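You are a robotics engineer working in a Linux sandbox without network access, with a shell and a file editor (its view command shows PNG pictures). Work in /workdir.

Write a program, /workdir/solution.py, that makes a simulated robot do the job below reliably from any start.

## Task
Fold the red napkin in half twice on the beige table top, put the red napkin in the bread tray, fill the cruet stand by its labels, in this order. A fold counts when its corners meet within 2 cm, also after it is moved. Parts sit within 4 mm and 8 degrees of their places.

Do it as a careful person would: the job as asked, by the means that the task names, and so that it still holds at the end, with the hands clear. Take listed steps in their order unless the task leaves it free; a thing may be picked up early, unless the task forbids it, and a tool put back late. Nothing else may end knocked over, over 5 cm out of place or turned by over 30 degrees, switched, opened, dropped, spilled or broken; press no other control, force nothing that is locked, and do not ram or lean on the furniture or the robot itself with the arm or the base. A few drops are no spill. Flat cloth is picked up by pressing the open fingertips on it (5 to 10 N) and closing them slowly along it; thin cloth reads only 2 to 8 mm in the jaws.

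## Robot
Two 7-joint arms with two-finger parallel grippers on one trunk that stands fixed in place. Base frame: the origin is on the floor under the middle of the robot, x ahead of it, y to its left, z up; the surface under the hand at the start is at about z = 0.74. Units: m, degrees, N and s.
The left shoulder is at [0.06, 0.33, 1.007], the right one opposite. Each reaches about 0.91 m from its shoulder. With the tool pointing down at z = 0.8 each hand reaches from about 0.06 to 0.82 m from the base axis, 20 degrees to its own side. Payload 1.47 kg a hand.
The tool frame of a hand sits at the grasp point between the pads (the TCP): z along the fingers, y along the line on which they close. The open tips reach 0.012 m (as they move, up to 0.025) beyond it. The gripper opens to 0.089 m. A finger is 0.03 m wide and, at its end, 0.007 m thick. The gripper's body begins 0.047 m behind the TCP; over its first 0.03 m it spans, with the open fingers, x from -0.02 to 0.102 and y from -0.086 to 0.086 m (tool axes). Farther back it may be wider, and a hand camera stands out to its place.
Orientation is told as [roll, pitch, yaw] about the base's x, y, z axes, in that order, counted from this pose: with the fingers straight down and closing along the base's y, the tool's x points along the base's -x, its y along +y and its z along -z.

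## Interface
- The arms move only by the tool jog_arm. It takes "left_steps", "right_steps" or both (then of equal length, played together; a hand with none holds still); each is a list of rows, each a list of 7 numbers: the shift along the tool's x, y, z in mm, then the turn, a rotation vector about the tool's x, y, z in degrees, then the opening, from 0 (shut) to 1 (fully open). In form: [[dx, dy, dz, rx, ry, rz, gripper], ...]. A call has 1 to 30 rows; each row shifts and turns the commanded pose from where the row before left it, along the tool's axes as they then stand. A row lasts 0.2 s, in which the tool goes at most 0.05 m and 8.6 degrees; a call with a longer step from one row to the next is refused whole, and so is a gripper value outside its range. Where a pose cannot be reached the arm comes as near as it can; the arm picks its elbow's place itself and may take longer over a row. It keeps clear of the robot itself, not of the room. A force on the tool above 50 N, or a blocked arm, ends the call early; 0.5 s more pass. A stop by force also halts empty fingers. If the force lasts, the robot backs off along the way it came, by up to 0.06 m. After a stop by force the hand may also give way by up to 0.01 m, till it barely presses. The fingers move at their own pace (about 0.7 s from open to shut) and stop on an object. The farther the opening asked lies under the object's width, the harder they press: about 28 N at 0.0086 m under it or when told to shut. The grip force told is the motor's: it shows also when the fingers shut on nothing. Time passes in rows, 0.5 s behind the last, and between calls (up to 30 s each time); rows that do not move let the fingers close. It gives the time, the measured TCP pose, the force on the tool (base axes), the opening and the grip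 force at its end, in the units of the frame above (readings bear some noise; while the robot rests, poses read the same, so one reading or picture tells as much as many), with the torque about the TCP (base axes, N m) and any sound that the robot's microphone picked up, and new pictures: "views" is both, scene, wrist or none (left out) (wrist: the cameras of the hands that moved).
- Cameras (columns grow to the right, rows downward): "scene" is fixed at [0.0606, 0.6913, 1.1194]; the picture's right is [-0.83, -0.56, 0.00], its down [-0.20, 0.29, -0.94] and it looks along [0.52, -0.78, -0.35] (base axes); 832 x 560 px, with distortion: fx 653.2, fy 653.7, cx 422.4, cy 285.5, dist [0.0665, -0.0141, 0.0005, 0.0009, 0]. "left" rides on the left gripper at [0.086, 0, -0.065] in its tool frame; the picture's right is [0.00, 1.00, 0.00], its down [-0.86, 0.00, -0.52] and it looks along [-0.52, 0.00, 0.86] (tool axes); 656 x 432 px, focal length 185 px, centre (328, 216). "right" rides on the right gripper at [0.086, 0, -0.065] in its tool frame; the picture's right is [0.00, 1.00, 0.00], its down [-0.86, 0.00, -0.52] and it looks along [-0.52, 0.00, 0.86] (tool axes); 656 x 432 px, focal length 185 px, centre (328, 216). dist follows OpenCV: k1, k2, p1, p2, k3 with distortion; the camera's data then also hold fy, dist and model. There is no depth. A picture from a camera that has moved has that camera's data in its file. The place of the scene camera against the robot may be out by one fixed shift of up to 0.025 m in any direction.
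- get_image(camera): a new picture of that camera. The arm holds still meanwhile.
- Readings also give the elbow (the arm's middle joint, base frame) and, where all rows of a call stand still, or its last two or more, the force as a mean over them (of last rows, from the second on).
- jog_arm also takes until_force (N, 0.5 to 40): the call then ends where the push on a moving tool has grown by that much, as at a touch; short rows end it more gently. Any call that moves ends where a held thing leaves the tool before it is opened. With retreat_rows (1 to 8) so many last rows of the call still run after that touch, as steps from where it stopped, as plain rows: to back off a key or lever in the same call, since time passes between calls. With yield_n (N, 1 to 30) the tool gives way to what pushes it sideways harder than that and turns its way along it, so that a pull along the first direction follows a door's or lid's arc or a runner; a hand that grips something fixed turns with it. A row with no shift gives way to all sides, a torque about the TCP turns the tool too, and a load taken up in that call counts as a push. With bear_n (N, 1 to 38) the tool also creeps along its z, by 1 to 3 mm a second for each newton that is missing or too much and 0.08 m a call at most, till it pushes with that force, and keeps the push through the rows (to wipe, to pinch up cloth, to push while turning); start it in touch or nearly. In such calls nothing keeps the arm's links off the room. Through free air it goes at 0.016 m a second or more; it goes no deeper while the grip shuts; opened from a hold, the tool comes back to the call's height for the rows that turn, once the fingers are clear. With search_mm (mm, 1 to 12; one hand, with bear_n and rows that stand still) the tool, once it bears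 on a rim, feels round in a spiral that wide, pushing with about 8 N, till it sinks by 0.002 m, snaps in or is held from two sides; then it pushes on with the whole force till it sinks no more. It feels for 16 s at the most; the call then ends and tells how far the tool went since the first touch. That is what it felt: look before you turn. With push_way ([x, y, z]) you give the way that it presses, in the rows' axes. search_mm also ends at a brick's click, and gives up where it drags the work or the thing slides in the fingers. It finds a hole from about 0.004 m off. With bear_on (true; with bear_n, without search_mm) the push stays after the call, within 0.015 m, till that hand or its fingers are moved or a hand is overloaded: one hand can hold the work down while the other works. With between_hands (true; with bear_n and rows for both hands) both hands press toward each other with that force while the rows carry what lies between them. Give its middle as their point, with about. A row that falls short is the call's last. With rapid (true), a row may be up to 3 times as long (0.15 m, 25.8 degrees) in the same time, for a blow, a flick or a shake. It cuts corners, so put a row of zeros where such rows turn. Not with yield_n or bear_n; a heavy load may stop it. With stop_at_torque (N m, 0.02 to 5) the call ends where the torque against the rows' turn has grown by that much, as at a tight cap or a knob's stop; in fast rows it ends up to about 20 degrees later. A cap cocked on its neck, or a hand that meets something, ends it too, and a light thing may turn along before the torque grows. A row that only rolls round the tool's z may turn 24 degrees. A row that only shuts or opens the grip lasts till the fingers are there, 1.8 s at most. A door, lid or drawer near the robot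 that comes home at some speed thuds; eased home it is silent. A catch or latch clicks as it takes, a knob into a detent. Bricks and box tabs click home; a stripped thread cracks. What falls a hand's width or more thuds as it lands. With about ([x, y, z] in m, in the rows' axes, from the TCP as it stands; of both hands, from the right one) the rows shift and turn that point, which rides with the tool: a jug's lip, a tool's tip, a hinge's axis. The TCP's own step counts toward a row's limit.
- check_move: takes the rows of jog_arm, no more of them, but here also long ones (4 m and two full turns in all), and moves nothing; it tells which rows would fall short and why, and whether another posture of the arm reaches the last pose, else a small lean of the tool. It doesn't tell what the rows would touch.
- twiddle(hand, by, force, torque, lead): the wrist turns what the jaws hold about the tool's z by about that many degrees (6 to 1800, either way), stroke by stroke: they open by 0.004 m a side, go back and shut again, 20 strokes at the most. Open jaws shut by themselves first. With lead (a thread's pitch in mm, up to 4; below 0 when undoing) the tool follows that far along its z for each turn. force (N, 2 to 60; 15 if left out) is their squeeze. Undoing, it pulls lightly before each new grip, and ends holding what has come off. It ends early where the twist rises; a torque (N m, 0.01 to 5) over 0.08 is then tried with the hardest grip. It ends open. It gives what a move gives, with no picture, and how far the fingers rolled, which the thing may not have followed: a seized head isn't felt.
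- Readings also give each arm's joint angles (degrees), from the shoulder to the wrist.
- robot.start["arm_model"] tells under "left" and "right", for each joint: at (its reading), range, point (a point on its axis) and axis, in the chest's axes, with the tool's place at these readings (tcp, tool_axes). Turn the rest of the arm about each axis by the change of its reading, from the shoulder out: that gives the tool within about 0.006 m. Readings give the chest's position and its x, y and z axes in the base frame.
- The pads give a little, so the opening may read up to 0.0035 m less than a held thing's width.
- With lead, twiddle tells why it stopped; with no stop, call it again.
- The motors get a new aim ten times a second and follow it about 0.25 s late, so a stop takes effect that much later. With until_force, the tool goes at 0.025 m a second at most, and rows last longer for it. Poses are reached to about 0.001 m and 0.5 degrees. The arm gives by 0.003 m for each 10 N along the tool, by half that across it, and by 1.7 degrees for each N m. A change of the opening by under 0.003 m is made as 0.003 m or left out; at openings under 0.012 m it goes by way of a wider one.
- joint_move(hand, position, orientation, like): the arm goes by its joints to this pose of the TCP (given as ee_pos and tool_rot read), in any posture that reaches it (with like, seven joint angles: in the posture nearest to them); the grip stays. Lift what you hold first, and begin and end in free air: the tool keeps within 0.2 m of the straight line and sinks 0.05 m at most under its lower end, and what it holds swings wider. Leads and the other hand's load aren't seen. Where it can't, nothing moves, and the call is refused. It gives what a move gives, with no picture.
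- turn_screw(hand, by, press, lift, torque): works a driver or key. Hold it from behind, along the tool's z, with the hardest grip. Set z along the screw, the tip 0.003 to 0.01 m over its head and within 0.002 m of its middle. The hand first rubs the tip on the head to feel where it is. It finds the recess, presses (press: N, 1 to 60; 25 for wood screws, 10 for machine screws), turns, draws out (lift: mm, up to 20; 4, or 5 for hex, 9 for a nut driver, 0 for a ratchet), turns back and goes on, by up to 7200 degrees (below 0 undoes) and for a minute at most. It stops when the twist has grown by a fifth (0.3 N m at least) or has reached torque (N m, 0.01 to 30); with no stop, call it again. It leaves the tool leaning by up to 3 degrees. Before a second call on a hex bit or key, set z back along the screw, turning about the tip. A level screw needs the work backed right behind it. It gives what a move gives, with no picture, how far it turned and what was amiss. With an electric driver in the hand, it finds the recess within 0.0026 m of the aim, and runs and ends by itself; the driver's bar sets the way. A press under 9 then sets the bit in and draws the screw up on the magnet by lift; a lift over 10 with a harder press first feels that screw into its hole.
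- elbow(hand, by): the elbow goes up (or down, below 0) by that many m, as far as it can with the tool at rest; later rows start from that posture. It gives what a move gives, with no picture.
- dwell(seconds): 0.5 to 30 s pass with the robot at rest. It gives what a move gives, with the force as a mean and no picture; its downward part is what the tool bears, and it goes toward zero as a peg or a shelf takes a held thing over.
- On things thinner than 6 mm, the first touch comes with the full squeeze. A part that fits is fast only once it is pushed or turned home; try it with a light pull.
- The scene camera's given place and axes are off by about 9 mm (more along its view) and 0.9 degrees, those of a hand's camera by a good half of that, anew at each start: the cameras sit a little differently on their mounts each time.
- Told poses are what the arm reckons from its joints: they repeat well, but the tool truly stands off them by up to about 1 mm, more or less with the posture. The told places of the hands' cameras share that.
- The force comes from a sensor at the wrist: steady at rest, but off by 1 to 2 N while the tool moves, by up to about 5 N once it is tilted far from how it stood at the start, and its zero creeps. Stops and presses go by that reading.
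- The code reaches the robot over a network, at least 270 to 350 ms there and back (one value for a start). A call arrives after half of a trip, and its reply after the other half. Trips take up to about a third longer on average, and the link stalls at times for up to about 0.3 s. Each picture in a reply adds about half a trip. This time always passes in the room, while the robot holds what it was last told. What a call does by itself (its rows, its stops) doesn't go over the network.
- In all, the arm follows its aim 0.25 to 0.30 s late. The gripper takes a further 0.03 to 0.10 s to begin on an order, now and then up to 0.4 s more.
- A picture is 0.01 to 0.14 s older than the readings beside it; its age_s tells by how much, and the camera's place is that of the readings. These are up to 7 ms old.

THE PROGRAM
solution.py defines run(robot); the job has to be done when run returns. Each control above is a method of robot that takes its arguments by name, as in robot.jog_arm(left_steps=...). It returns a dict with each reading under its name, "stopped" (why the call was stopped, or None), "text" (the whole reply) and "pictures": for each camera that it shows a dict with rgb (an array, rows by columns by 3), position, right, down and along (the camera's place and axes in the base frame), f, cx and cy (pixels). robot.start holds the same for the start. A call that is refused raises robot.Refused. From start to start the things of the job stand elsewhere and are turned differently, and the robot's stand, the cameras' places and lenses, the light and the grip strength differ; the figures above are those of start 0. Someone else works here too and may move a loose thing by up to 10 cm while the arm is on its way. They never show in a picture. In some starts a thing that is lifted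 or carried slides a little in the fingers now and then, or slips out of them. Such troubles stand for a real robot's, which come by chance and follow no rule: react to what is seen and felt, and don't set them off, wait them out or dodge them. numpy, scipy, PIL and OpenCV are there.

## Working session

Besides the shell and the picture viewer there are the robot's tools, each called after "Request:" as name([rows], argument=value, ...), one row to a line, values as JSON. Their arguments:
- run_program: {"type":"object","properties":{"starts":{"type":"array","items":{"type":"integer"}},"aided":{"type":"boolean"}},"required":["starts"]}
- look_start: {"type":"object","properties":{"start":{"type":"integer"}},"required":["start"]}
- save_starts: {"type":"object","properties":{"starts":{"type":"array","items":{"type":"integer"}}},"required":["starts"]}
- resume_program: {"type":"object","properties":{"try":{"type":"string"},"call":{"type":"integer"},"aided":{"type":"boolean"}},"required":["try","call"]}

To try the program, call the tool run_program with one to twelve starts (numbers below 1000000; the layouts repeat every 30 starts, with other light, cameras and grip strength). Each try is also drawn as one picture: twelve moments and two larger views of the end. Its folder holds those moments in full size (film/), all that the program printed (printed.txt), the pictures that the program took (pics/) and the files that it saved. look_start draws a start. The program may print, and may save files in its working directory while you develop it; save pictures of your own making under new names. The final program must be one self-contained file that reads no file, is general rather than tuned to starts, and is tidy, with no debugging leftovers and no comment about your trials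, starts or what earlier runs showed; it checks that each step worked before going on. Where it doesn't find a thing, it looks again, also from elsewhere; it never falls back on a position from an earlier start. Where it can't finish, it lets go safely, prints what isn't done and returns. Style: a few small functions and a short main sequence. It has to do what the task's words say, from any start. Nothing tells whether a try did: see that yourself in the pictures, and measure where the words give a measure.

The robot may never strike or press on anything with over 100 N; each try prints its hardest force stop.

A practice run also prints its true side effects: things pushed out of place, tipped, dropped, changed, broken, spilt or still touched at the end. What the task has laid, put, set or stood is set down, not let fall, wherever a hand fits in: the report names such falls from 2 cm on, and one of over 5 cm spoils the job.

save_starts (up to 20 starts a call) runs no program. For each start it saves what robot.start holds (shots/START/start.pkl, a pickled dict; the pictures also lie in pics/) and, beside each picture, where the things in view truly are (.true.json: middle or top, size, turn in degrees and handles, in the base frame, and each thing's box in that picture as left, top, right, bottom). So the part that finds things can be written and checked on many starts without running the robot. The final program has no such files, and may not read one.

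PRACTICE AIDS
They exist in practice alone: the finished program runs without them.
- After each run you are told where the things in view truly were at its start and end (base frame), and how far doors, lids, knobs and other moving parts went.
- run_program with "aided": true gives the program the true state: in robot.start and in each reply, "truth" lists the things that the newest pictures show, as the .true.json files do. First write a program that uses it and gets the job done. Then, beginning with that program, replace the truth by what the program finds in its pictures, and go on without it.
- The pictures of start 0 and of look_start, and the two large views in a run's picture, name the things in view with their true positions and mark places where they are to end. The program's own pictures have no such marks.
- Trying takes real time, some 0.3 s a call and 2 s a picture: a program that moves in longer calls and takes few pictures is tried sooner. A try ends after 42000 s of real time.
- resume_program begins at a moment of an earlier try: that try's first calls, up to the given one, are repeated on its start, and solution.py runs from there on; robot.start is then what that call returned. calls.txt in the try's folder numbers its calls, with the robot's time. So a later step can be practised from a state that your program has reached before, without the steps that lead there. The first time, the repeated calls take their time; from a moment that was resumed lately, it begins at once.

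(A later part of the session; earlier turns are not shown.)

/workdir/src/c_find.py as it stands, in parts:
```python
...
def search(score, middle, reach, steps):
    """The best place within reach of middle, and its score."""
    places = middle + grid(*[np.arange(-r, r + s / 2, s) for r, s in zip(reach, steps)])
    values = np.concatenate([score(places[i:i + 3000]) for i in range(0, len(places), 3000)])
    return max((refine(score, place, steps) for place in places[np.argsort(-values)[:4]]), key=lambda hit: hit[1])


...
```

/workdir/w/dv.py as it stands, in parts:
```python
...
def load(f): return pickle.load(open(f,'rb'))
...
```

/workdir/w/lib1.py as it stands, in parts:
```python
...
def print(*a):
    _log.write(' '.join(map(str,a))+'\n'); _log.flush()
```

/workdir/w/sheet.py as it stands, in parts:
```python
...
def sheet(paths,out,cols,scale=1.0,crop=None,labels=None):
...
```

```bash
cd /workdir; ls runs | sed 's/_start.*//' | sort | uniq -c | tr '\n' ' '; echo; cat w/sum.py; for r in 024 025 026 027 028; do python3 w/sum.py "$r*" 1 | sed 's/ #[0-9]*//g' | cut -c1-420; done
```

```text
      1 003       6 004       1 005      10 006      12 007       4 008       6 009       1 010       1 011       6 012       1 013       1 014       2 015       1 016       1 017       6 018       1 019       1 020       1 021       1 022       1 023       1 024       6 025       6 026      12 027      12 028      12 029 
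import sys,re,glob
for run in sorted(glob.glob('/workdir/runs/'+sys.argv[1]),key=lambda r:[int(x) for x in re.findall(r'\d+',r)]):
    out=[];w=[]
    for l in open(run+'/log.txt'):
        if l.startswith('ROUND'):
            p=l.split(); out.append(f"\n R{p[1]} #{p[3]} a{p[5]}")
        elif l.startswith('pair'): p=l.split(); out.append(('H' if p[1]=='True' else 'S' if p[1]=='S' else 'T')+('flip' if p[2]=='True' else ''))
        elif l.startswith(('CHEW','VAR')): out.append(l.strip())
        elif ' pinched ' in l and 'NAP' not in l: out.append('w%.0f'%(1e4*float(l.split()[-1])))
        elif 'NAP' in l and 'mm' in l:
            m=[int(x) for x in re.findall(r'\d+',l.split('mm')[1])]; tag=l.split()[1]; tag='' if tag.startswith('[') else tag
            if tag in ('pinched',): continue
            if m[0]>250 and tag in ('','pull'): out.append(f'{tag}[{m[0]} {m[3]} d{m[4]}/{m[5]}]')
            elif m[1]<70 and m[2]>200: out.append(f'{tag}[{m[0]} {m[1]}]')
            elif m[5]<140: out.append(f'{tag}<{m[0]} {m[1]} {m[5]}>')
        elif 'STOP' in l and 'as much as was asked' not in l: out.append('STOP:'+l.split('STOP')[1][10:80].strip())
        elif l.startswith(('SHORT','REFUSED','Failed','solution.Failed')) or 'Error' in l or 'Failed:' in l: out.append(l.strip()[:70])
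    print(run.split('/')[-1],' '.join(out).replace('\n ',' |' if len(sys.argv)>2 else '\n '))
024_start79 VAR 0.035 w44 w888 hang<10 13 26> laid<7 17 38> tray<5 30 76>
025_start8  |R0 a0.201 T w36 w28  |R1 a0.373 H w24 w20  |R2 a0.946 [277 320 d407/431] w20 w20 laid[29 52]  |RF1 a0.485 [26 41] w84 w32 hang[21 37]  |RF2 a0.269 w36 w888 hang<22 26 121> laid<18 26 92> tray<33 43 123>
025_start38  |R0 a0.213 T w29 w23  |R1 a0.395 H w23 w20  |R2 a0.909 [284 330 d429/452] w20 w23 laid[26 62]  |RF1 a0.526 [6 45] w29 w41 hang[25 31] laid<20 27 59>  |RF2 a0.261 <14 18 32> w35 w887 hang<6 15 27> laid<7 15 28> tray<6 13 33>
025_start45  |R0 a0.206 T w29 w24  |R1 a0.434 H w24 w61  |R2 a0.928 [254 330 d392/455] H w24 w24  |R3 a0.911 H w19 w19  |R4 a0.991 [278 333 d399/472] H SHORT [('left', array([ 0.631,  0.361,  0.847, -1.9  , -0.09 ,  0.303] SHORT [('left', array([ 0.63 ,  0.361,  0.872, -1.9  , -0.09 ,  0.303]  |R5 a0.989 [278 333 d399/472] H w19 w16  |R6 a0.959 [276 335 d397/455] w24 w24 laid[27 46]  |RF1 a0.482 [4 51] w35 w29 hang[2
025_start79 STOP:right hand): the arm was blocked; the commanded pose is now the measur  |R0 a0.215 T w28 w16  |R1 a0.461 H w21 w28  |R2 a0.89 H w23 w23  |R3 a0.959 [320 325 d445/467] w21 w23 laid[26 26]  |RF1 a0.514 [14 20] w23 w87  |RF2 a0.509 [9 20] w28 w60 hang[15 45] half<17 68 134> laid<12 18 77>  |RF2 a0.25 <17 18 80> w32 w888
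025_start98  |R0 a0.21 T w27 w27  |R1 a0.458 H w24 w32  |R2 a0.904 H w20 w24  |R3 a1.001 [326 331 d458/472] w24 w24 laid[28 29]  |RF1 a0.518 [8 13] w27 w108  |RF2 a0.286 w20 w888  |RF3 a0.285 w24 w888 REFUSED joint_move it found no way there; nothing moved
025_start135  |R0 a0.206 T w36 w20  |R1 a0.366 H w20 w24 SHORT [('left', array([ 0.625,  0.319,  0.838, 90.3  ,  0.001, -0.1  ]  |R2 a0.916 [262 316 d371/451] H w24 w20  |R3 a0.967 [281 328 d386/463] H w20 w20  |R4 a1.025 [318 331 d453/469] w24 w20 laid[22 27]  |RF1 a0.523 [14 21] w28 w28 hang[14 27] laid<5 13 44>  |RF2 a0.255 <3 13 28> w125 w888 laid<5 14 42> tray<2 6 26>
026_start128  |R0 a0.206 T w30 w96  |R1 a0.401 H w22 w30  |R2 a0.95 H w22 w19  |R3 a1.039 [320 331 d449/473] S  |R4 a1.04 [318 333 d450/473] w22 w19 laid[19 20] stroked[11 20]  |RF1 a0.493 [11 13] w33 w104 hang<14 31 64> laid<20 35 77>  |RF2 a0.273 <19 39 79> stack0<19 39 79> stack1<19 39 79> w89 w888
026_start139  |R0 a0.227 T w23 w21  |R1 a0.362 T w16 w23  |R2 a0.608 H w29 w39  |R3 a0.728 H w23 w29  |R4 a0.992 [275 330 d433/457] H w21 w75  |R5 a0.982 [289 332 d431/464] H w21 w21  |R6 a1.031 [324 331 d456/472] S  |R7 a1.035 [329 334 d459/477] w21 w21 laid[22 22] stroked[7 15]  |RF1 a0.525 [8 16] w96 w96  |RF2 a0.331 w36 w884
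026_start158  |R0 a0.21 T w26 w83  |R1 a0.505 H w20 w20  |R2 a0.969 [324 327 d449/472] S  |R3 a1.012 [321 333 d456/475] w17 w99 laid[62 67] stroked[31 58]  |RF1 a0.534 [30 56] w26 w33 hang<20 47 102> laid<25 49 102>  |RF2 a0.292 <27 48 103> stack0<27 48 103> stack1<27 48 103> w23 w888 again<22 51 111> w23 w888 again<30 48 117> tray<30 48 117>
026_start165  |R0 a0.201 T w32 w25  |R1 a0.438 H w21 w25  |R2 a0.964 [289 328 d445/450] H w25 w21  |R3 a1.011 [306 334 d458/459] S  |R4 a1.024 [325 332 d461/469] w25 w21 laid[22 29] stroked[4 23]  |RF1 a0.491 [11 19] w25 w101  |RF2 a0.451 [18 18] w29 w104 hang<27 33 81> laid<11 13 90>  |RF2 a0.296 <11 13 89> stack0<11 13 89> stack1<11 13 89> w36 w887 hang<15 25 66> laid<16 17 70> tray<16 17 63>
026_start169  |R0 a0.222 T w17 w19  |R1 a0.344 H w31 w19  |R2 a0.695 H w19 w19  |R3 a0.943 [282 334 d440/455] S  |R4 a0.969 [288 331 d444/453] H w96 w19  |R5 a0.993 [297 336 d451/463] S  |R6 a0.999 [304 336 d451/465] w19 w19 laid[20 22] stroked[6 9]  |RF1 a0.499 [6 14] w101 w108  |RF2 a0.304 w91 w883
026_start195  |R0 a0.207 T w39 w24  |R1 a0.431 H w24 w21  |R2 a1.003 [323 328 d449/472] S  |R3 a1.017 [322 331 d452/474] w24 w24 laid[29 35] stroked[7 21]  |RF1 a0.477 [9 16] w27 w24  |RF2 a0.424 [7 11] w93 w33 hang<27 38 61> laid<17 28 76>  |RF2 a0.276 <18 28 74> stack0<18 28 74> stack1<18 28 74> w57 w885 hang<14 40 57> laid<16 39 64> tray<11 48 65>
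027_start248  |R0 a0.203 T w29 w19  |R1 a0.389 H w19 w17  |R2 a0.89 H w19 w19  |R3 a1.0 [325 332 d460/472] VAR 0 w19 w19 laid[21 25]  |RF1 a0.497 [4 20] w29 w19  |RF2 a0.454 [2 15] w29 w24 hang<20 22 35> laid<12 12 50>  |RF2 a0.259 <10 12 50> slid<9 12 49> w29 w888 hang<5 21 36> laid<6 20 39> tray<6 20 39> SHORT [('left', array([ 0.537, -0.203,  0.797,  0.244, 11.636, 12.081] SHORT [('left', array([ 0.54 , -0.199,  0
027_start255  |R0 a0.207 T w36 w20  |R1 a0.291 T w16 w20  |R2 a0.729 H w80 w27  |R3 a0.87 H w36 w36  |R4 a0.868 H w24 w20  |R5 a1.032 [322 330 d458/465] VAR 0 w20 w20 laid[24 31]  |RF1 a0.496 [2 33] w20 w20  |RF2 a0.479 [17 33] w24 w27 hang<23 27 37> laid<7 21 51>  |RF2 a0.261 <7 21 52> slid<6 21 50> w76 w888 hang<1 27 32> laid<5 32 53> tray<5 31 53> probed<2 33 57>
027_start259  |R0 a0.221 T w23 w20  |R1 a0.333 T w0 w23  |R2 a0.317 H w23 w29  |R3 a0.615 H w20 w20  |R4 a1.006 [324 332 d456/471] VAR 0 w20 w20 laid[35 35]  |RF1 a0.515 [5 13] w20 w20  |RF2 a0.489 [7 11] CHEW [0.0023, 0.0093] w23 w29 hang<14 19 39> laid<16 18 40>  |RF2 a0.267 <16 18 40> slid<16 19 40> w96 w887 hang<16 19 35> laid<14 16 31> tray<14 16 31> probed<13 18 31>
027_start278  |R0 a0.203 T w27 w19  |R1 a0.372 H w19 w19  |R2 a0.806 H w19 w24  |R3 a0.966 [271 329 d405/469] S  |R4 a0.975 [270 330 d408/472] H w19 w27  |R5 a0.951 [275 334 d414/475] H w19 w19  |R6 a1.003 [309 335 d435/475] S <run_path>.Failed: the napkin does not lie flat
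027_start285  |R0 a0.204 T w36 w24  |R1 a0.418 H w24 w20  |R2 a1.009 [323 329 d453/471] VAR 1 w20 w24 laid[3 11]  |RF1 a0.499 [2 12] w20 w20  |RF2 a0.477 [1 26] CHEW [0.0028, 0.008] w28 w24 hang<14 16 43> laid<24 38 58>  |RF2 a0.298 <24 43 58> slid<25 46 61> w40 w888 hang<13 54 102> laid<18 41 56> tray<18 41 56> SHORT [('left', array([  0.323,  -0.133,   0.797,  -3.303, -11.097,  1 SHORT [('left', array([  0.321,  -0
027_start289  |R0 a0.212 T w23 w20  |R1 a0.426 T w17 w20  |R2 a0.536 H w33 w20  |R3 a0.657 H w23 w20  |R4 a0.965 [279 332 d401/458] H w23 w20  |R5 a0.919 H w106 w20  |R6 a0.891 H w20 w20 <run_path>.Failed: the napkin does not lie flat
027_start308  |R0 a0.213 T w23 w65  |R1 a0.426 H w21 w21  |R2 a0.996 [301 330 d440/468] S  |R3 a1.007 [310 329 d447/469] VAR 2 w21 w21 laid[24 25]  |RF1 a0.496 [5 13] SHORT [('left', array([  0.536,   0.28 ,   0.781, 118.796,   2.369,  - w31 w23 hang[13 21] laid<13 14 27>  |RF2 a0.269 <4 21 37> slid<3 20 35> w47 w889 hang<2 17 34> laid<9 11 30> tray<9 10 29> SHORT [('left', array([ 0.44 , -0.266,  0.826,  0.156, -2.1
027_start315 STOP:right hand): the arm was blocked; the commanded pose is now the measur  |R0 a0.203 T w40 w21  |R1 a0.33 T w21 w23  |R2 a0.743 H w23 w21  |R3 a0.959 [304 330 d434/468] S  |R4 a0.981 [313 331 d440/470] VAR 2 w21 w21 laid[20 30]  |RF1 a0.51 [8 9] w36 w23 hang[10 14] laid<14 24 45>  |RF2 a0.264 <14 19 43> slid<16 19 38> w27 w888 hang<13 16 46> laid<16 17 52> tray<16 16 51> probed<16 16 51>
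027_start319  |R0 a0.22 T w19 w24  |R1 a0.363 T w19 w16  |R2 a0.647 H w27 w32  |R3 a0.801 H w24 w19  |R4 a1.01 [319 324 d445/466] S  |R5 a1.026 [322 331 d452/470] VAR 2 w19 w19 laid[26 44]  |RF1 a0.5 [15 16] w32 w27 STOP:n row 5 (right hand): the force on the tool passed its limit at 53 N ( hang[13 14] half<9 21 87> SHORT [('left', array([  0.358,   0.164,   0.77 , -72.46 ,   0.361,  - laid<7 22 89> SHORT [('left', a
027_start338  |R0 a0.21 T w20 w27  |R1 a0.504 T w20 w27  |R2 a0.483 H w20 w27  |R3 a0.699 H w20 w27  |R4 a0.806 H w20 w20  |R5 a0.995 [324 332 d458/467] VAR 3 w20 w20 laid[2 6]  |RF1 a0.531 [18 22] w27 w27 hang[31 37] laid<16 30 71>  |RF2 a0.244 <11 36 81> slid<12 36 80> w48 w887 hang<18 23 56> laid<13 15 51> tray<12 14 52> SHORT [('left', array([ 0.441, -0.28 ,  0.83 , -0.001, -0.3  ,  0.2  ] probed<12 14 52>
027_start345  |R0 a0.206 T w64 w20  |R1 a0.503 H w25 w25  |R2 a1.037 [323 331 d452/475] VAR 3 w92 w25 laid[14 31]  |RF1 a0.47 [5 49] w45 w28 hang[14 45] laid<19 27 61>  |RF2 a0.222 <32 33 62> slid<11 26 61> w48 w885 hang<21 21 63> laid<17 19 66> tray<17 18 65> probed<21 27 68>
027_start349  |R0 a0.221 T w24 w20  |R1 a0.339 H w16 w20  |R2 a0.646 H w20 w20  |R3 a1.032 [327 333 d460/475] VAR 3 w20 w20 laid[11 19]  |RF1 a0.517 [9 33] w24 w40 hang[34 50] laid<5 32 49>  |RF2 a0.267 <28 31 52> slid<19 32 49> w44 w884 hang<15 19 38> laid<11 25 32> tray<11 26 32> probed<7 26 34>
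028_start368  |R0 a0.218 T w29 w23  |R1 a0.485 T w16 w23  |R2 a0.621 H w20 w20  |R3 a1.014 [321 334 d459/467] S  |R4 a1.025 [326 335 d468/469] VAR 0 w20 w20 laid[17 20]  |RF1 a0.504 [5 6] CHEW [0.0079, 0.0029] w29 w23 hang<12 17 32> laid<9 12 28>  |RF2 a0.262 <8 12 28>
028_start375 STOP:right hand): the arm was blocked; the commanded pose is now the measur  |R0 a0.199 T w36 w20  |R1 a0.454 H w20 w20  |R2 a1.012 [321 328 d451/466] S  |R3 a1.01 [320 330 d453/470] VAR 0 w20 w20 laid[26 29]  |RF1 a0.508 [5 6] w48 w20 hang<9 10 26> laid<2 11 14>  |RF2 a0.261 <2 12 15>
028_start379  |R0 a0.211 T w19 w26  |R1 a0.365 H w6 w19  |R2 a0.375 H w45 w19  |R3 a0.754 H w19 w19  |R4 a1.003 [273 328 d386/470] S  |R5 a0.882 [269 331 d389/443] H w19 w19  |R6 a1.02 [325 333 d460/471] VAR 0 w26 w26 laid[12 26]  |RF1 a0.475 [6 9] CHEW [0.008, 0.0029] w19 w29 hang<26 43 73> laid<25 38 94>  |RF2 a0.27 <26 39 94>
028_start398  |R0 a0.206 T w26 w69  |R1 a0.467 H w23 w20  |R2 a0.997 [321 333 d449/475] VAR 1 w20 w23 laid[14 31]  |RF1 a0.499 [9 10] w36 w23 laid<7 14 59> free<7 16 73> stroked<5 23 84>  |RF2 a0.257 <5 23 84>
028_start405  |R0 a0.204 T w29 w24  |R1 a0.489 H w24 w19  |R2 a0.987 [322 329 d451/470] S  |R3 a0.991 [329 333 d462/476] VAR 1 w24 w19 laid[13 29]  |RF1 a0.487 [9 11] CHEW [0.0041, 0.0187] SHORT [('left', array([  0.51 ,   0.378,   0.78 , 116.993,   1.592,  - w41 w19 laid<10 20 69> free<9 17 73> stroked<9 42 56>  |RF2 a0.263 <9 42 56>
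028_start409  |R0 a0.222 T w27 w20  |R1 a0.337 T w20 w20  |R2 a0.631 H w85 w27  |R3 a0.727 H w20 w24  |R4 a0.869 [262 323 d411/422] H w20 w24  |R5 a0.895 H w24 w20  |R6 a1.022 [313 332 d451/467] S  |R7 a0.975 [321 330 d458/463] VAR 1 w20 w20 laid[20 36]  |RF1 a0.5 [8 30] SHORT [('right', array([  0.63 ,   0.056,   0.78 , -73.357,   0.356,   SHORT [('right', array([  0.626,   0.055,   0.817, -73.303,  -1.025,    |RF2 
028_start428  |R0 a0.21 T w27 w19  |R1 a0.421 H w19 w24  |R2 a0.889 H w19 w19  |R3 a1.026 [326 334 d458/474] VAR 2 w19 w19 laid[15 16]  |RF1 a0.487 [10 11] STOP:n row 19 (right hand): the force on the tool passed its limit at 50 N  |RF2 a0.479 [10 11]
028_start435 STOP:right hand): the arm was blocked; the commanded pose is now the measur  |R0 a0.21 T w27 w25  |R1 a0.44 H w25 w25  |R2 a1.009 [322 331 d452/471] S  |R3 a1.001 [321 331 d449/474] VAR 2 w25 w25 laid[11 32]  |RF1 a0.503 [9 10] CHEW [0.0085, 0.0075] STOP:n row 10 (right hand): the held thing left the tool; the commanded pos w20 w0  |RF2 a0.489 [6 9]
028_start439 STOP:right hand): the force on the tool passed its limit at 72 N (the readi  |R0 a0.216 T w23 w21  |R1 a0.363 T w16 w23  |R2 a0.706 T w29 w81  |R3 a0.294 T w29 w21  |R4 a0.543 H w29 w31  |R5 a0.818 H w23 w21  |R6 a0.996 [281 332 d428/432] S  |R7 a0.998 [283 333 d431/437] H w29 w23  |R8 a1.012 [289 334 d417/457] S <run_path>.Failed: the napkin does not lie flat
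028_start458 STOP:right hand): the arm was blocked (hand on something outside); the comm  |R0 a0.213 T w24 w19  |R1 a0.588 H w24 w32  |R2 a0.954 [271 330 d422/447] S  |R3 a0.969 [275 333 d435/455] H w19 w19  |R4 a1.011 [322 333 d458/465] S  |R5 a1.006 [323 333 d458/470] VAR 3 w19 w19 laid[4 31]  |RF1 a0.491 [11 16] w16 w888  |RF2 a0.289
028_start465  |R0 a0.2 T w86 w90  |R1 a0.458 H w23 w23 SHORT [('left', array([ 0.622,  0.31 ,  0.832, 90.1  ,  0.101, -0.3  ]  |R2 a0.93 S  |R3 a0.919 H w20 w20  |R4 a0.996 [327 332 d461/473] VAR 3 w23 w20 laid[16 16]  |RF1 a0.479 [8 9] w20 w889  |RF2 a0.269
028_start469  |R0 a0.216 T w23 w19  |R1 a0.332 H w23 w19  |R2 a0.695 H w23 w19  |R3 a0.981 [275 330 d438/448] S  |R4 a0.994 [274 333 d435/456] H w23 w95  |R5 a0.995 [286 333 d417/462] S  |R6 a0.983 [284 330 d416/458] VAR 3 w23 w19 laid[12 36]  |RF1 a0.495 [11 36] w27 w885 laid<29 35 73> free<29 34 73> stroked<27 34 71> <run_path>.Failed: the napkin is not in sight
```

```bash
cd /workdir; python3 -c "import mujoco" 2>&1 | tail -1; which gcc g++ cc clang; python3 -c "import numba" 2>&1 | tail -1; for s in 368 375 379; do echo == $s; awk '/ROUND F1/{f=1} f' runs/028_start$s/log.txt | cut -c1-200; done; ls runs/028_start375 | tail -22
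```

```text
ModuleNotFoundError: No module named 'numba'
== 368
ROUND F1 call 77 area 0.504 [0.345 0.148 0.326 0.153] [[0.318, 0.053], [0.635, 0.189], [0.566, 0.32], [0.265, 0.197]]
  NAP  [[0.57, 0.325, 0.735], [0.573, 0.329, 0.736], [0.265, 0.2, 0.74], [0.267, 0.194, 0.74]] top 0.755 mm [  5   6 330 330 334 334]
CHEW [0.0079, 0.0029]
#83 t191.6 wall3341 pinched left [  0.426   0.242   0.781 111.8    -0.037   0.093] q [  5.   4.   9. 148.  -2.  28. 126.] F [0.2, -0.2, -0.2] w 0.0029
#83 t191.6 wall3341 pinched right [  0.468   0.131   0.781 -68.085  -3.282   7.626] q [ 42.  39.   6.  95.   6.  43. 110.] F [0.0, -0.1, -0.6] w 0.0023
  NAP pinched [[0.558, 0.315, 0.74], [0.557, 0.321, 0.74], [0.283, 0.202, 0.741], [0.284, 0.192, 0.741]] top 0.776 mm [  6  10 297 299 300 302]
#85 t195.7 wall3472 hang left [  0.545   0.29    0.924 112.3    -0.278  -0.114] q [  0.   6.   4. 117.  -0.  57. 117.] F [0.1, -0.3, -0.2] w 0.0029
#85 t195.7 wall3472 hang right [  0.586   0.177   0.924 -67.926   2.849  12.952] q [ 40.  50.   4.  54.   5.  66. 108.] F [-0.5, -0.3, -0.2] w 0.0023
  NAP hang [[0.536, 0.292, 0.743], [0.54, 0.307, 0.751], [0.511, 0.294, 0.751], [0.517, 0.285, 0.746]] top 0.918 mm [12 17 20 26 32 32]
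#88 t200.1 wall3636 laid left [  0.341   0.207   0.77  111.8     0.093   0.037] q [ 10.  -5.  15. 162.   3.  23. 133.] F [0.1, -0.4, 0.0] w 0.0029
#88 t200.1 wall3636 laid right [  0.385   0.097   0.772 -68.414  -2.758   7.512] q [ 45.  27.   6. 117.   8.  32. 112.] F [0.3, -0.2, 1.6] w 0.0023
  NAP laid [[0.471, 0.283, 0.741], [0.468, 0.291, 0.741], [0.447, 0.283, 0.741], [0.472, 0.271, 0.741]] top 0.766 mm [ 9 12 20 22 24 28]
ROUND F2 call 94 area 0.262 [0.16  0.147 0.158 0.171] [[0.391, 0.074], [0.531, 0.152], [0.47, 0.285], [0.322, 0.231]]
  NAP  [[0.471, 0.284, 0.741], [0.469, 0.292, 0.741], [0.447, 0.283, 0.741], [0.473, 0.272, 0.741]] top 0.767 mm [ 8 12 20 24 24 28]
== 375
ROUND F1 call 63 area 0.508 [0.331 0.152 0.317 0.158] [[0.314, 0.147], [0.616, 0.282], [0.552, 0.421], [0.26, 0.296]]
  NAP  [[0.555, 0.421, 0.741], [0.557, 0.417, 0.74], [0.255, 0.292, 0.732], [0.256, 0.29, 0.738]] top 0.754 mm [  5   6 326 327 327 327]
#67 t151.2 wall2362 pinched left [  0.411   0.347   0.781 113.3     0.131  -0.052] q [ -2.   0.  -0. 153.   0.  26. 110.] F [-0.2, 0.1, 0.0] w 0.0048
#67 t151.2 wall2362 pinched right [  0.459   0.233   0.779 -66.8    -3.033   7.077] q [ 52.  54.   1.  69.   7.  54. 116.] F [0.0, 0.0, 0.1] w 0.002
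  NAP pinched [[0.544, 0.411, 0.742], [0.547, 0.404, 0.741], [0.272, 0.298, 0.741], [0.273, 0.296, 0.742]] top 0.772 mm [  2   8 294 295 295 295]
#69 t155.3 wall2524 hang left [  0.531   0.397   0.924 112.801  -0.301   0.199] q [ -5.   4.  -3. 120.  -0.  57. 105.] F [-0.1, 0.1, 0.3] w 0.0048
#69 t155.3 wall2524 hang right [  0.574   0.277   0.92  -66.757  11.01   24.169] q [ 47.  55.   1.  51.   9.  49. 110.] F [0.4, 0.0, -1.9] w 0.002
  NAP hang [[0.537, 0.399, 0.746], [0.544, 0.393, 0.742], [0.52, 0.39, 0.741], [0.519, 0.394, 0.749]] top 0.917 mm [ 9 10 19 20 24 26]
#72 t159.8 wall2708 laid left [  0.329   0.311   0.771 113.2    -0.013  -0.223] q [  0. -12.   4. 169.   3.  23. 115.] F [0.0, 0.3, 1.1] w 0.0052
#72 t159.8 wall2708 laid right [  0.376   0.2     0.774 -67.207  -3.124   7.69 ] q [ 56.  39.   2.  96.   9.  40. 118.] F [0.7, 0.3, 2.9] w 0.002
  NAP laid [[0.47, 0.374, 0.741], [0.476, 0.363, 0.742], [0.474, 0.364, 0.741], [0.462, 0.364, 0.741]] top 0.769 mm [ 2 11 12 13 13 14]
ROUND F2 call 78 area 0.261 [0.155 0.159 0.155 0.16 ] [[0.386, 0.18], [0.528, 0.241], [0.46, 0.385], [0.318, 0.324]]
  NAP  [[0.468, 0.385, 0.742], [0.475, 0.373, 0.742], [0.473, 0.374, 0.741], [0.461, 0.372, 0.741]] top 0.765 mm [ 2 12 12 14 14 15]
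== 379
ROUND F1 call 101 area 0.475 [0.341 0.156 0.326 0.119] [[0.247, 0.054], [0.561, 0.188], [0.493, 0.328], [0.209, 0.167]]
  NAP  [[0.492, 0.328, 0.736], [0.496, 0.32, 0.738], [0.202, 0.198, 0.723], [0.2, 0.192, 0.722]] top 0.756 mm [  6   9 318 319 322 323]
CHEW [0.008, 0.0029]
#107 t259.3 wall4438 pinched left [  0.362   0.235   0.783 119.7    -0.099   0.174] q [-11.  -7.  30. 160.   8.  26. 132.] F [0.4, -0.4, 0.0] w 0.0019
#107 t259.3 wall4438 pinched right [  0.412   0.141   0.781 -60.407  -3.667   6.658] q [ 71.  37. -23. 101.  30.  45.  92.] F [0.1, 0.0, -0.6] w 0.0029
  NAP pinched [[0.478, 0.32, 0.74], [0.493, 0.304, 0.741], [0.206, 0.189, 0.739], [0.214, 0.199, 0.741]] top 0.775 mm [ 13  22 290 298 302 309]
#109 t263.6 wall4568 hang left [  0.506   0.318   0.923 119.5    -0.038  -0.136] q [-17.  -2.  19. 126.   1.  55. 120.] F [0.8, -1.6, 0.1] w 0.0019
#109 t263.6 wall4568 hang right [  0.558   0.221   0.923 -60.403   1.146  12.991] q [ 53.  58. -21.  41.  28.  74.  98.] F [-0.4, 0.8, -0.7] w 0.0029
  NAP hang [[0.519, 0.328, 0.746], [0.526, 0.279, 0.741], [0.485, 0.29, 0.745], [0.509, 0.347, 0.76]] top 0.916 mm [26 43 50 51 64 73]
#112 t268.1 wall4727 laid left [  0.315   0.208   0.772 119.5     0.      0.   ] q [ -3. -11.  32. 166.  15.  23. 135.] F [0.1, 0.2, 0.4] w 0.0019
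#112 t268.1 wall4727 laid right [  0.367   0.117   0.772 -60.514  -3.765   7.062] q [ 75.  30. -23. 114.  31.  38.  92.] F [0.4, 0.4, 1.0] w 0.0029
  NAP laid [[0.436, 0.294, 0.741], [0.478, 0.255, 0.753], [0.442, 0.27, 0.742], [0.401, 0.308, 0.744]] top 0.766 mm [25 38 41 56 59 94]
ROUND F2 call 118 area 0.27 [0.13  0.2   0.124 0.152] [[0.374, 0.101], [0.5, 0.133], [0.396, 0.304], [0.296, 0.232]]
  NAP  [[0.439, 0.297, 0.741], [0.48, 0.257, 0.752], [0.442, 0.271, 0.744], [0.402, 0.309, 0.744]] top 0.764 mm [26 39 41 55 58 94]
shot_033_left_laid.pkl
shot_034_right_laid.pkl
shot_038_left_look2.pkl
shot_039_right_look2.pkl
shot_045_left_look3.pkl
shot_046_right_look3.pkl
shot_051_scene_hang.pkl
shot_053_left_half.pkl
shot_054_right_half.pkl
shot_056_left_laid.pkl
shot_057_right_laid.pkl
shot_061_left_lookF1.pkl
shot_062_right_lookF1.pkl
shot_063_scene_lookF1.pkl
shot_067_left_pinched.pkl
shot_069_scene_hang.pkl
shot_071_left_laid.pkl
shot_072_right_laid.pkl
shot_076_left_lookF2.pkl
shot_077_right_lookF2.pkl
shot_078_scene_lookF2.pkl
solution.pywhich: no gcc in (/usr/local/sbin:/usr/local/bin:/usr/sbin:/usr/bin:/sbin:/bin)
which: no g++ in (/usr/local/sbin:/usr/local/bin:/usr/sbin:/usr/bin:/sbin:/bin)
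which: no cc in (/usr/local/sbin:/usr/local/bin:/usr/sbin:/usr/bin:/sbin:/bin)
which: no clang in (/usr/local/sbin:/usr/local/bin:/usr/sbin:/usr/bin:/sbin:/bin)
```

```bash
cd /workdir; python3 -c "import mujoco; print(mujoco.__version__)"; python3 -m pip list 2>/dev/null | head -60; nproc; free -g | head -2
```

```text
3.10.0
2
               total        used        free      shared  buff/cache   available
Mem:               3           0           2           0           0           3
```

```bash
cd /workdir; grep -h 'NAP' runs/02[5-8]*/log.txt | python3 -c "
import sys,re,ast,numpy as np,collections
Z2=[];Z4=[];Z1=[]
for l in sys.stdin:
    c=np.array(ast.literal_eval(re.search(r'\[\[.*\]\]',l).group(0))); m=[int(x) for x in re.findall(r'\d+',l.split('mm')[1])]
    if not l.split()[1].startswith('['): continue
    z=np.round((c[:,2]-.74)*1000).astype(int)
    if m[0]>300: Z1+=list(z)
    elif m[1]<20 and m[2]>250: Z2.append(tuple(map(int,z)))
    elif m[5]<60: Z4.append(tuple(map(int,z)))
print(collections.Counter(map(int,Z1))); print(Z2); print(Z4)"; tail -3 runs/024_start79/log.txt | cut -c1-200; grep wall runs/024_start79/log.txt | cut -c1-50; grep wall runs/023*/log.txt | cut -c1-50 | awk 'NR%4==1'; cat w/q1.py; python3 -c "
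import json,glob;d=json.load(open(glob.glob('shots/0/pics/*scene*.true.json')[0]));print([t for t in (d['things'] if isinstance(d,dict) else d) if 'napkin' in t['name']])"
```

```text
Counter({1: 120, 2: 21, 3: 12, 5: 8, 4: 6, 7: 2, 11: 2, 12: 1, 6: 1, -4: 1, -7: 1, 8: 1})
[(2, 2, 3, 1), (7, 12, 3, 1), (10, 0, 2, 6), (5, 5, 1, 1), (5, 1, 1, 1), (1, 12, 3, 1), (8, 0, -4, 1), (5, 1, 1, 2), (15, 8, 1, 1), (3, 1, 3, 4), (2, 1, 3, 4), (1, 1, 0, 2), (-5, -4, 0, 1), (4, 7, 2, 3), (6, 1, 3, 11), (-5, -4, 0, 0), (1, 0, -8, -2), (-4, -2, -17, -18), (-1, 1, -8, -2), (-1, 0, -5, -1), (6, 10, 1, 1), (6, 10, 1, 1), (-5, -1, -12, -4), (0, 0, 2, 3), (6, 12, 3, 1), (8, 11, 1, 1)]
[(4, 1, 1, 2), (8, 2, 1, 1), (3, 7, 2, 1), (1, 4, 1, 1), (1, 1, 1, 1), (1, 1, 1, 1), (5, 2, 1, 1), (1, 1, 2, 10), (1, 2, 1, 1), (1, 1, 1, 1), (2, 2, 1, 1), (-8, 20, -9, -2)]
#15 t201.7 wall519 tray left [  0.35   -0.221   0.93  -79.     -0.098  -0.019] q [ 38.  36.  34.  79. -20.  71.  -5.] F [0.0, 0.2, 0.5] w 0.0888
#15 t201.7 wall519 tray right [  0.141  -0.284   1.302 -60.2    -0.223  -0.013] q [ 29. -45.   0.  90.   0. 135.  90.] F [0.1, -0.3, 0.2] w 0.0888
  NAP tray [[0.482, -0.278, 0.747], [0.481, -0.281, 0.751], [0.42, -0.294, 0.745], [0.48, -0.248, 0.745]] top 0.766 mm [ 5 30 34 63 64 76]
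#5 t184.4 wall174 pinched left [  0.441   0.069   
#5 t184.4 wall174 pinched right [  0.141  -0.284  
#7 t188.4 wall278 hang left [  0.319  -0.271   0.9
#7 t188.4 wall278 hang right [  0.141  -0.284   1.
#10 t193.1 wall390 laid left [  0.401  -0.255   0.
#10 t193.1 wall390 laid right [  0.141  -0.284   1
#15 t201.7 wall519 tray left [  0.35   -0.221   0.
#15 t201.7 wall519 tray right [  0.141  -0.284   1
#5 t184.6 wall161 pinched left [  0.444   0.087   
#10 t193.6 wall369 laid left [  0.41   -0.238   0.
exec(open('w/dv.py').read())
import sys
ims=[];lab=[]
crop=[int(x) for x in sys.argv[3].split(',')] if sys.argv[3]!='-' else None
for pat in sys.argv[4:]:
  for f in sorted(glob.glob('runs/'+pat)):
    im=pickle.load(open(f,'rb'))['pic']['rgb'][...,::-1]; ims.append(im); lab.append(f.split('start')[1].replace('shot_','')[:-4])
sheet(ims,'w/a.jpg',int(sys.argv[1]),float(sys.argv[2]),crop=crop,labels=lab)
[{'name': 'red napkin', 'centre': [0.484, 0.128, 0.76], 'corners': [[0.366, 0.164, 0.757], [0.544, 0.028, 0.756], [0.602, 0.083, 0.741], [0.49, 0.208, 0.752]], 'top_z': 0.807, 'own_corners': [[0.366, 0.164, 0.757], [0.454, 0.118, 0.741], [0.6, 0.097, 0.741], [0.422, 0.185, 0.765]], 'lies_open': 0.2, 'box': [332, 281, 463, 392]}]
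```

```bash
cd /workdir; python3 w/q1.py 3 1 - 'runs/028_start375/shot_0[67][1679]*.pkl' 'runs/028_start375/shot_07[28]*.pkl' && echo ok
```

```text
Traceback (most recent call last):
  File "/workdir/w/q1.py", line 8, in <module>
    sheet(ims,'w/a.jpg',int(sys.argv[1]),float(sys.argv[2]),crop=crop,labels=lab)
    ~~~~~^^^^^^^^^^^^^^^^^^^^^^^^^^^^^^^^^^^^^^^^^^^^^^^^^^^^^^^^^^^^^^^^^^^^^^^^
  File "/workdir/w/sheet.py", line 11, in sheet
    h=max(i.shape[0] for i in ims); w=max(i.shape[1] for i in ims)
ValueError: max() iterable argument is empty
```

```bash
cd /workdir; python3 w/q1.py 3 1 - '028_start375/shot_06[179]*.pkl' '028_start375/shot_07[12678]*.pkl' && echo ok
```

```text
ok
```

View /workdir/w/a.jpg

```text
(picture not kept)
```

```bash
cd /workdir; ls runs/027_start308/*.pkl | tail -14 | xargs -n1 basename | tr '\n' ' '; python3 - <<'EOF'
import glob,pickle,sys
sys.path.insert(0,'w'); from sheet import sheet
ims=[];lab=[]
for s in (248,259,308,315,338,349):
    f=sorted(glob.glob(f'runs/027_start{s}/shot_*scene_hang.pkl'))[-1]; g=sorted(glob.glob(f'runs/027_start{s}/shot_*scene_*.pkl'))[-1]
    for x in (f,g): ims.append(pickle.load(open(x,'rb'))['pic']['rgb'][120:440,330:800,::-1]); lab.append(x.split('start')[1][:-4])
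sheet(ims,'w/a.jpg',4,1,labels=lab)
EOF
```

```text
shot_070_right_half.pkl shot_072_left_laid.pkl shot_073_right_laid.pkl shot_077_left_lookF2.pkl shot_078_right_lookF2.pkl shot_079_scene_lookF2.pkl shot_085_left_slid.pkl shot_089_left_pinched.pkl shot_091_scene_hang.pkl shot_093_left_laid.pkl shot_097_left_tray.pkl shot_098_scene_tray.pkl shot_099_left_tray.pkl shot_116_left_probed.pkl 
```

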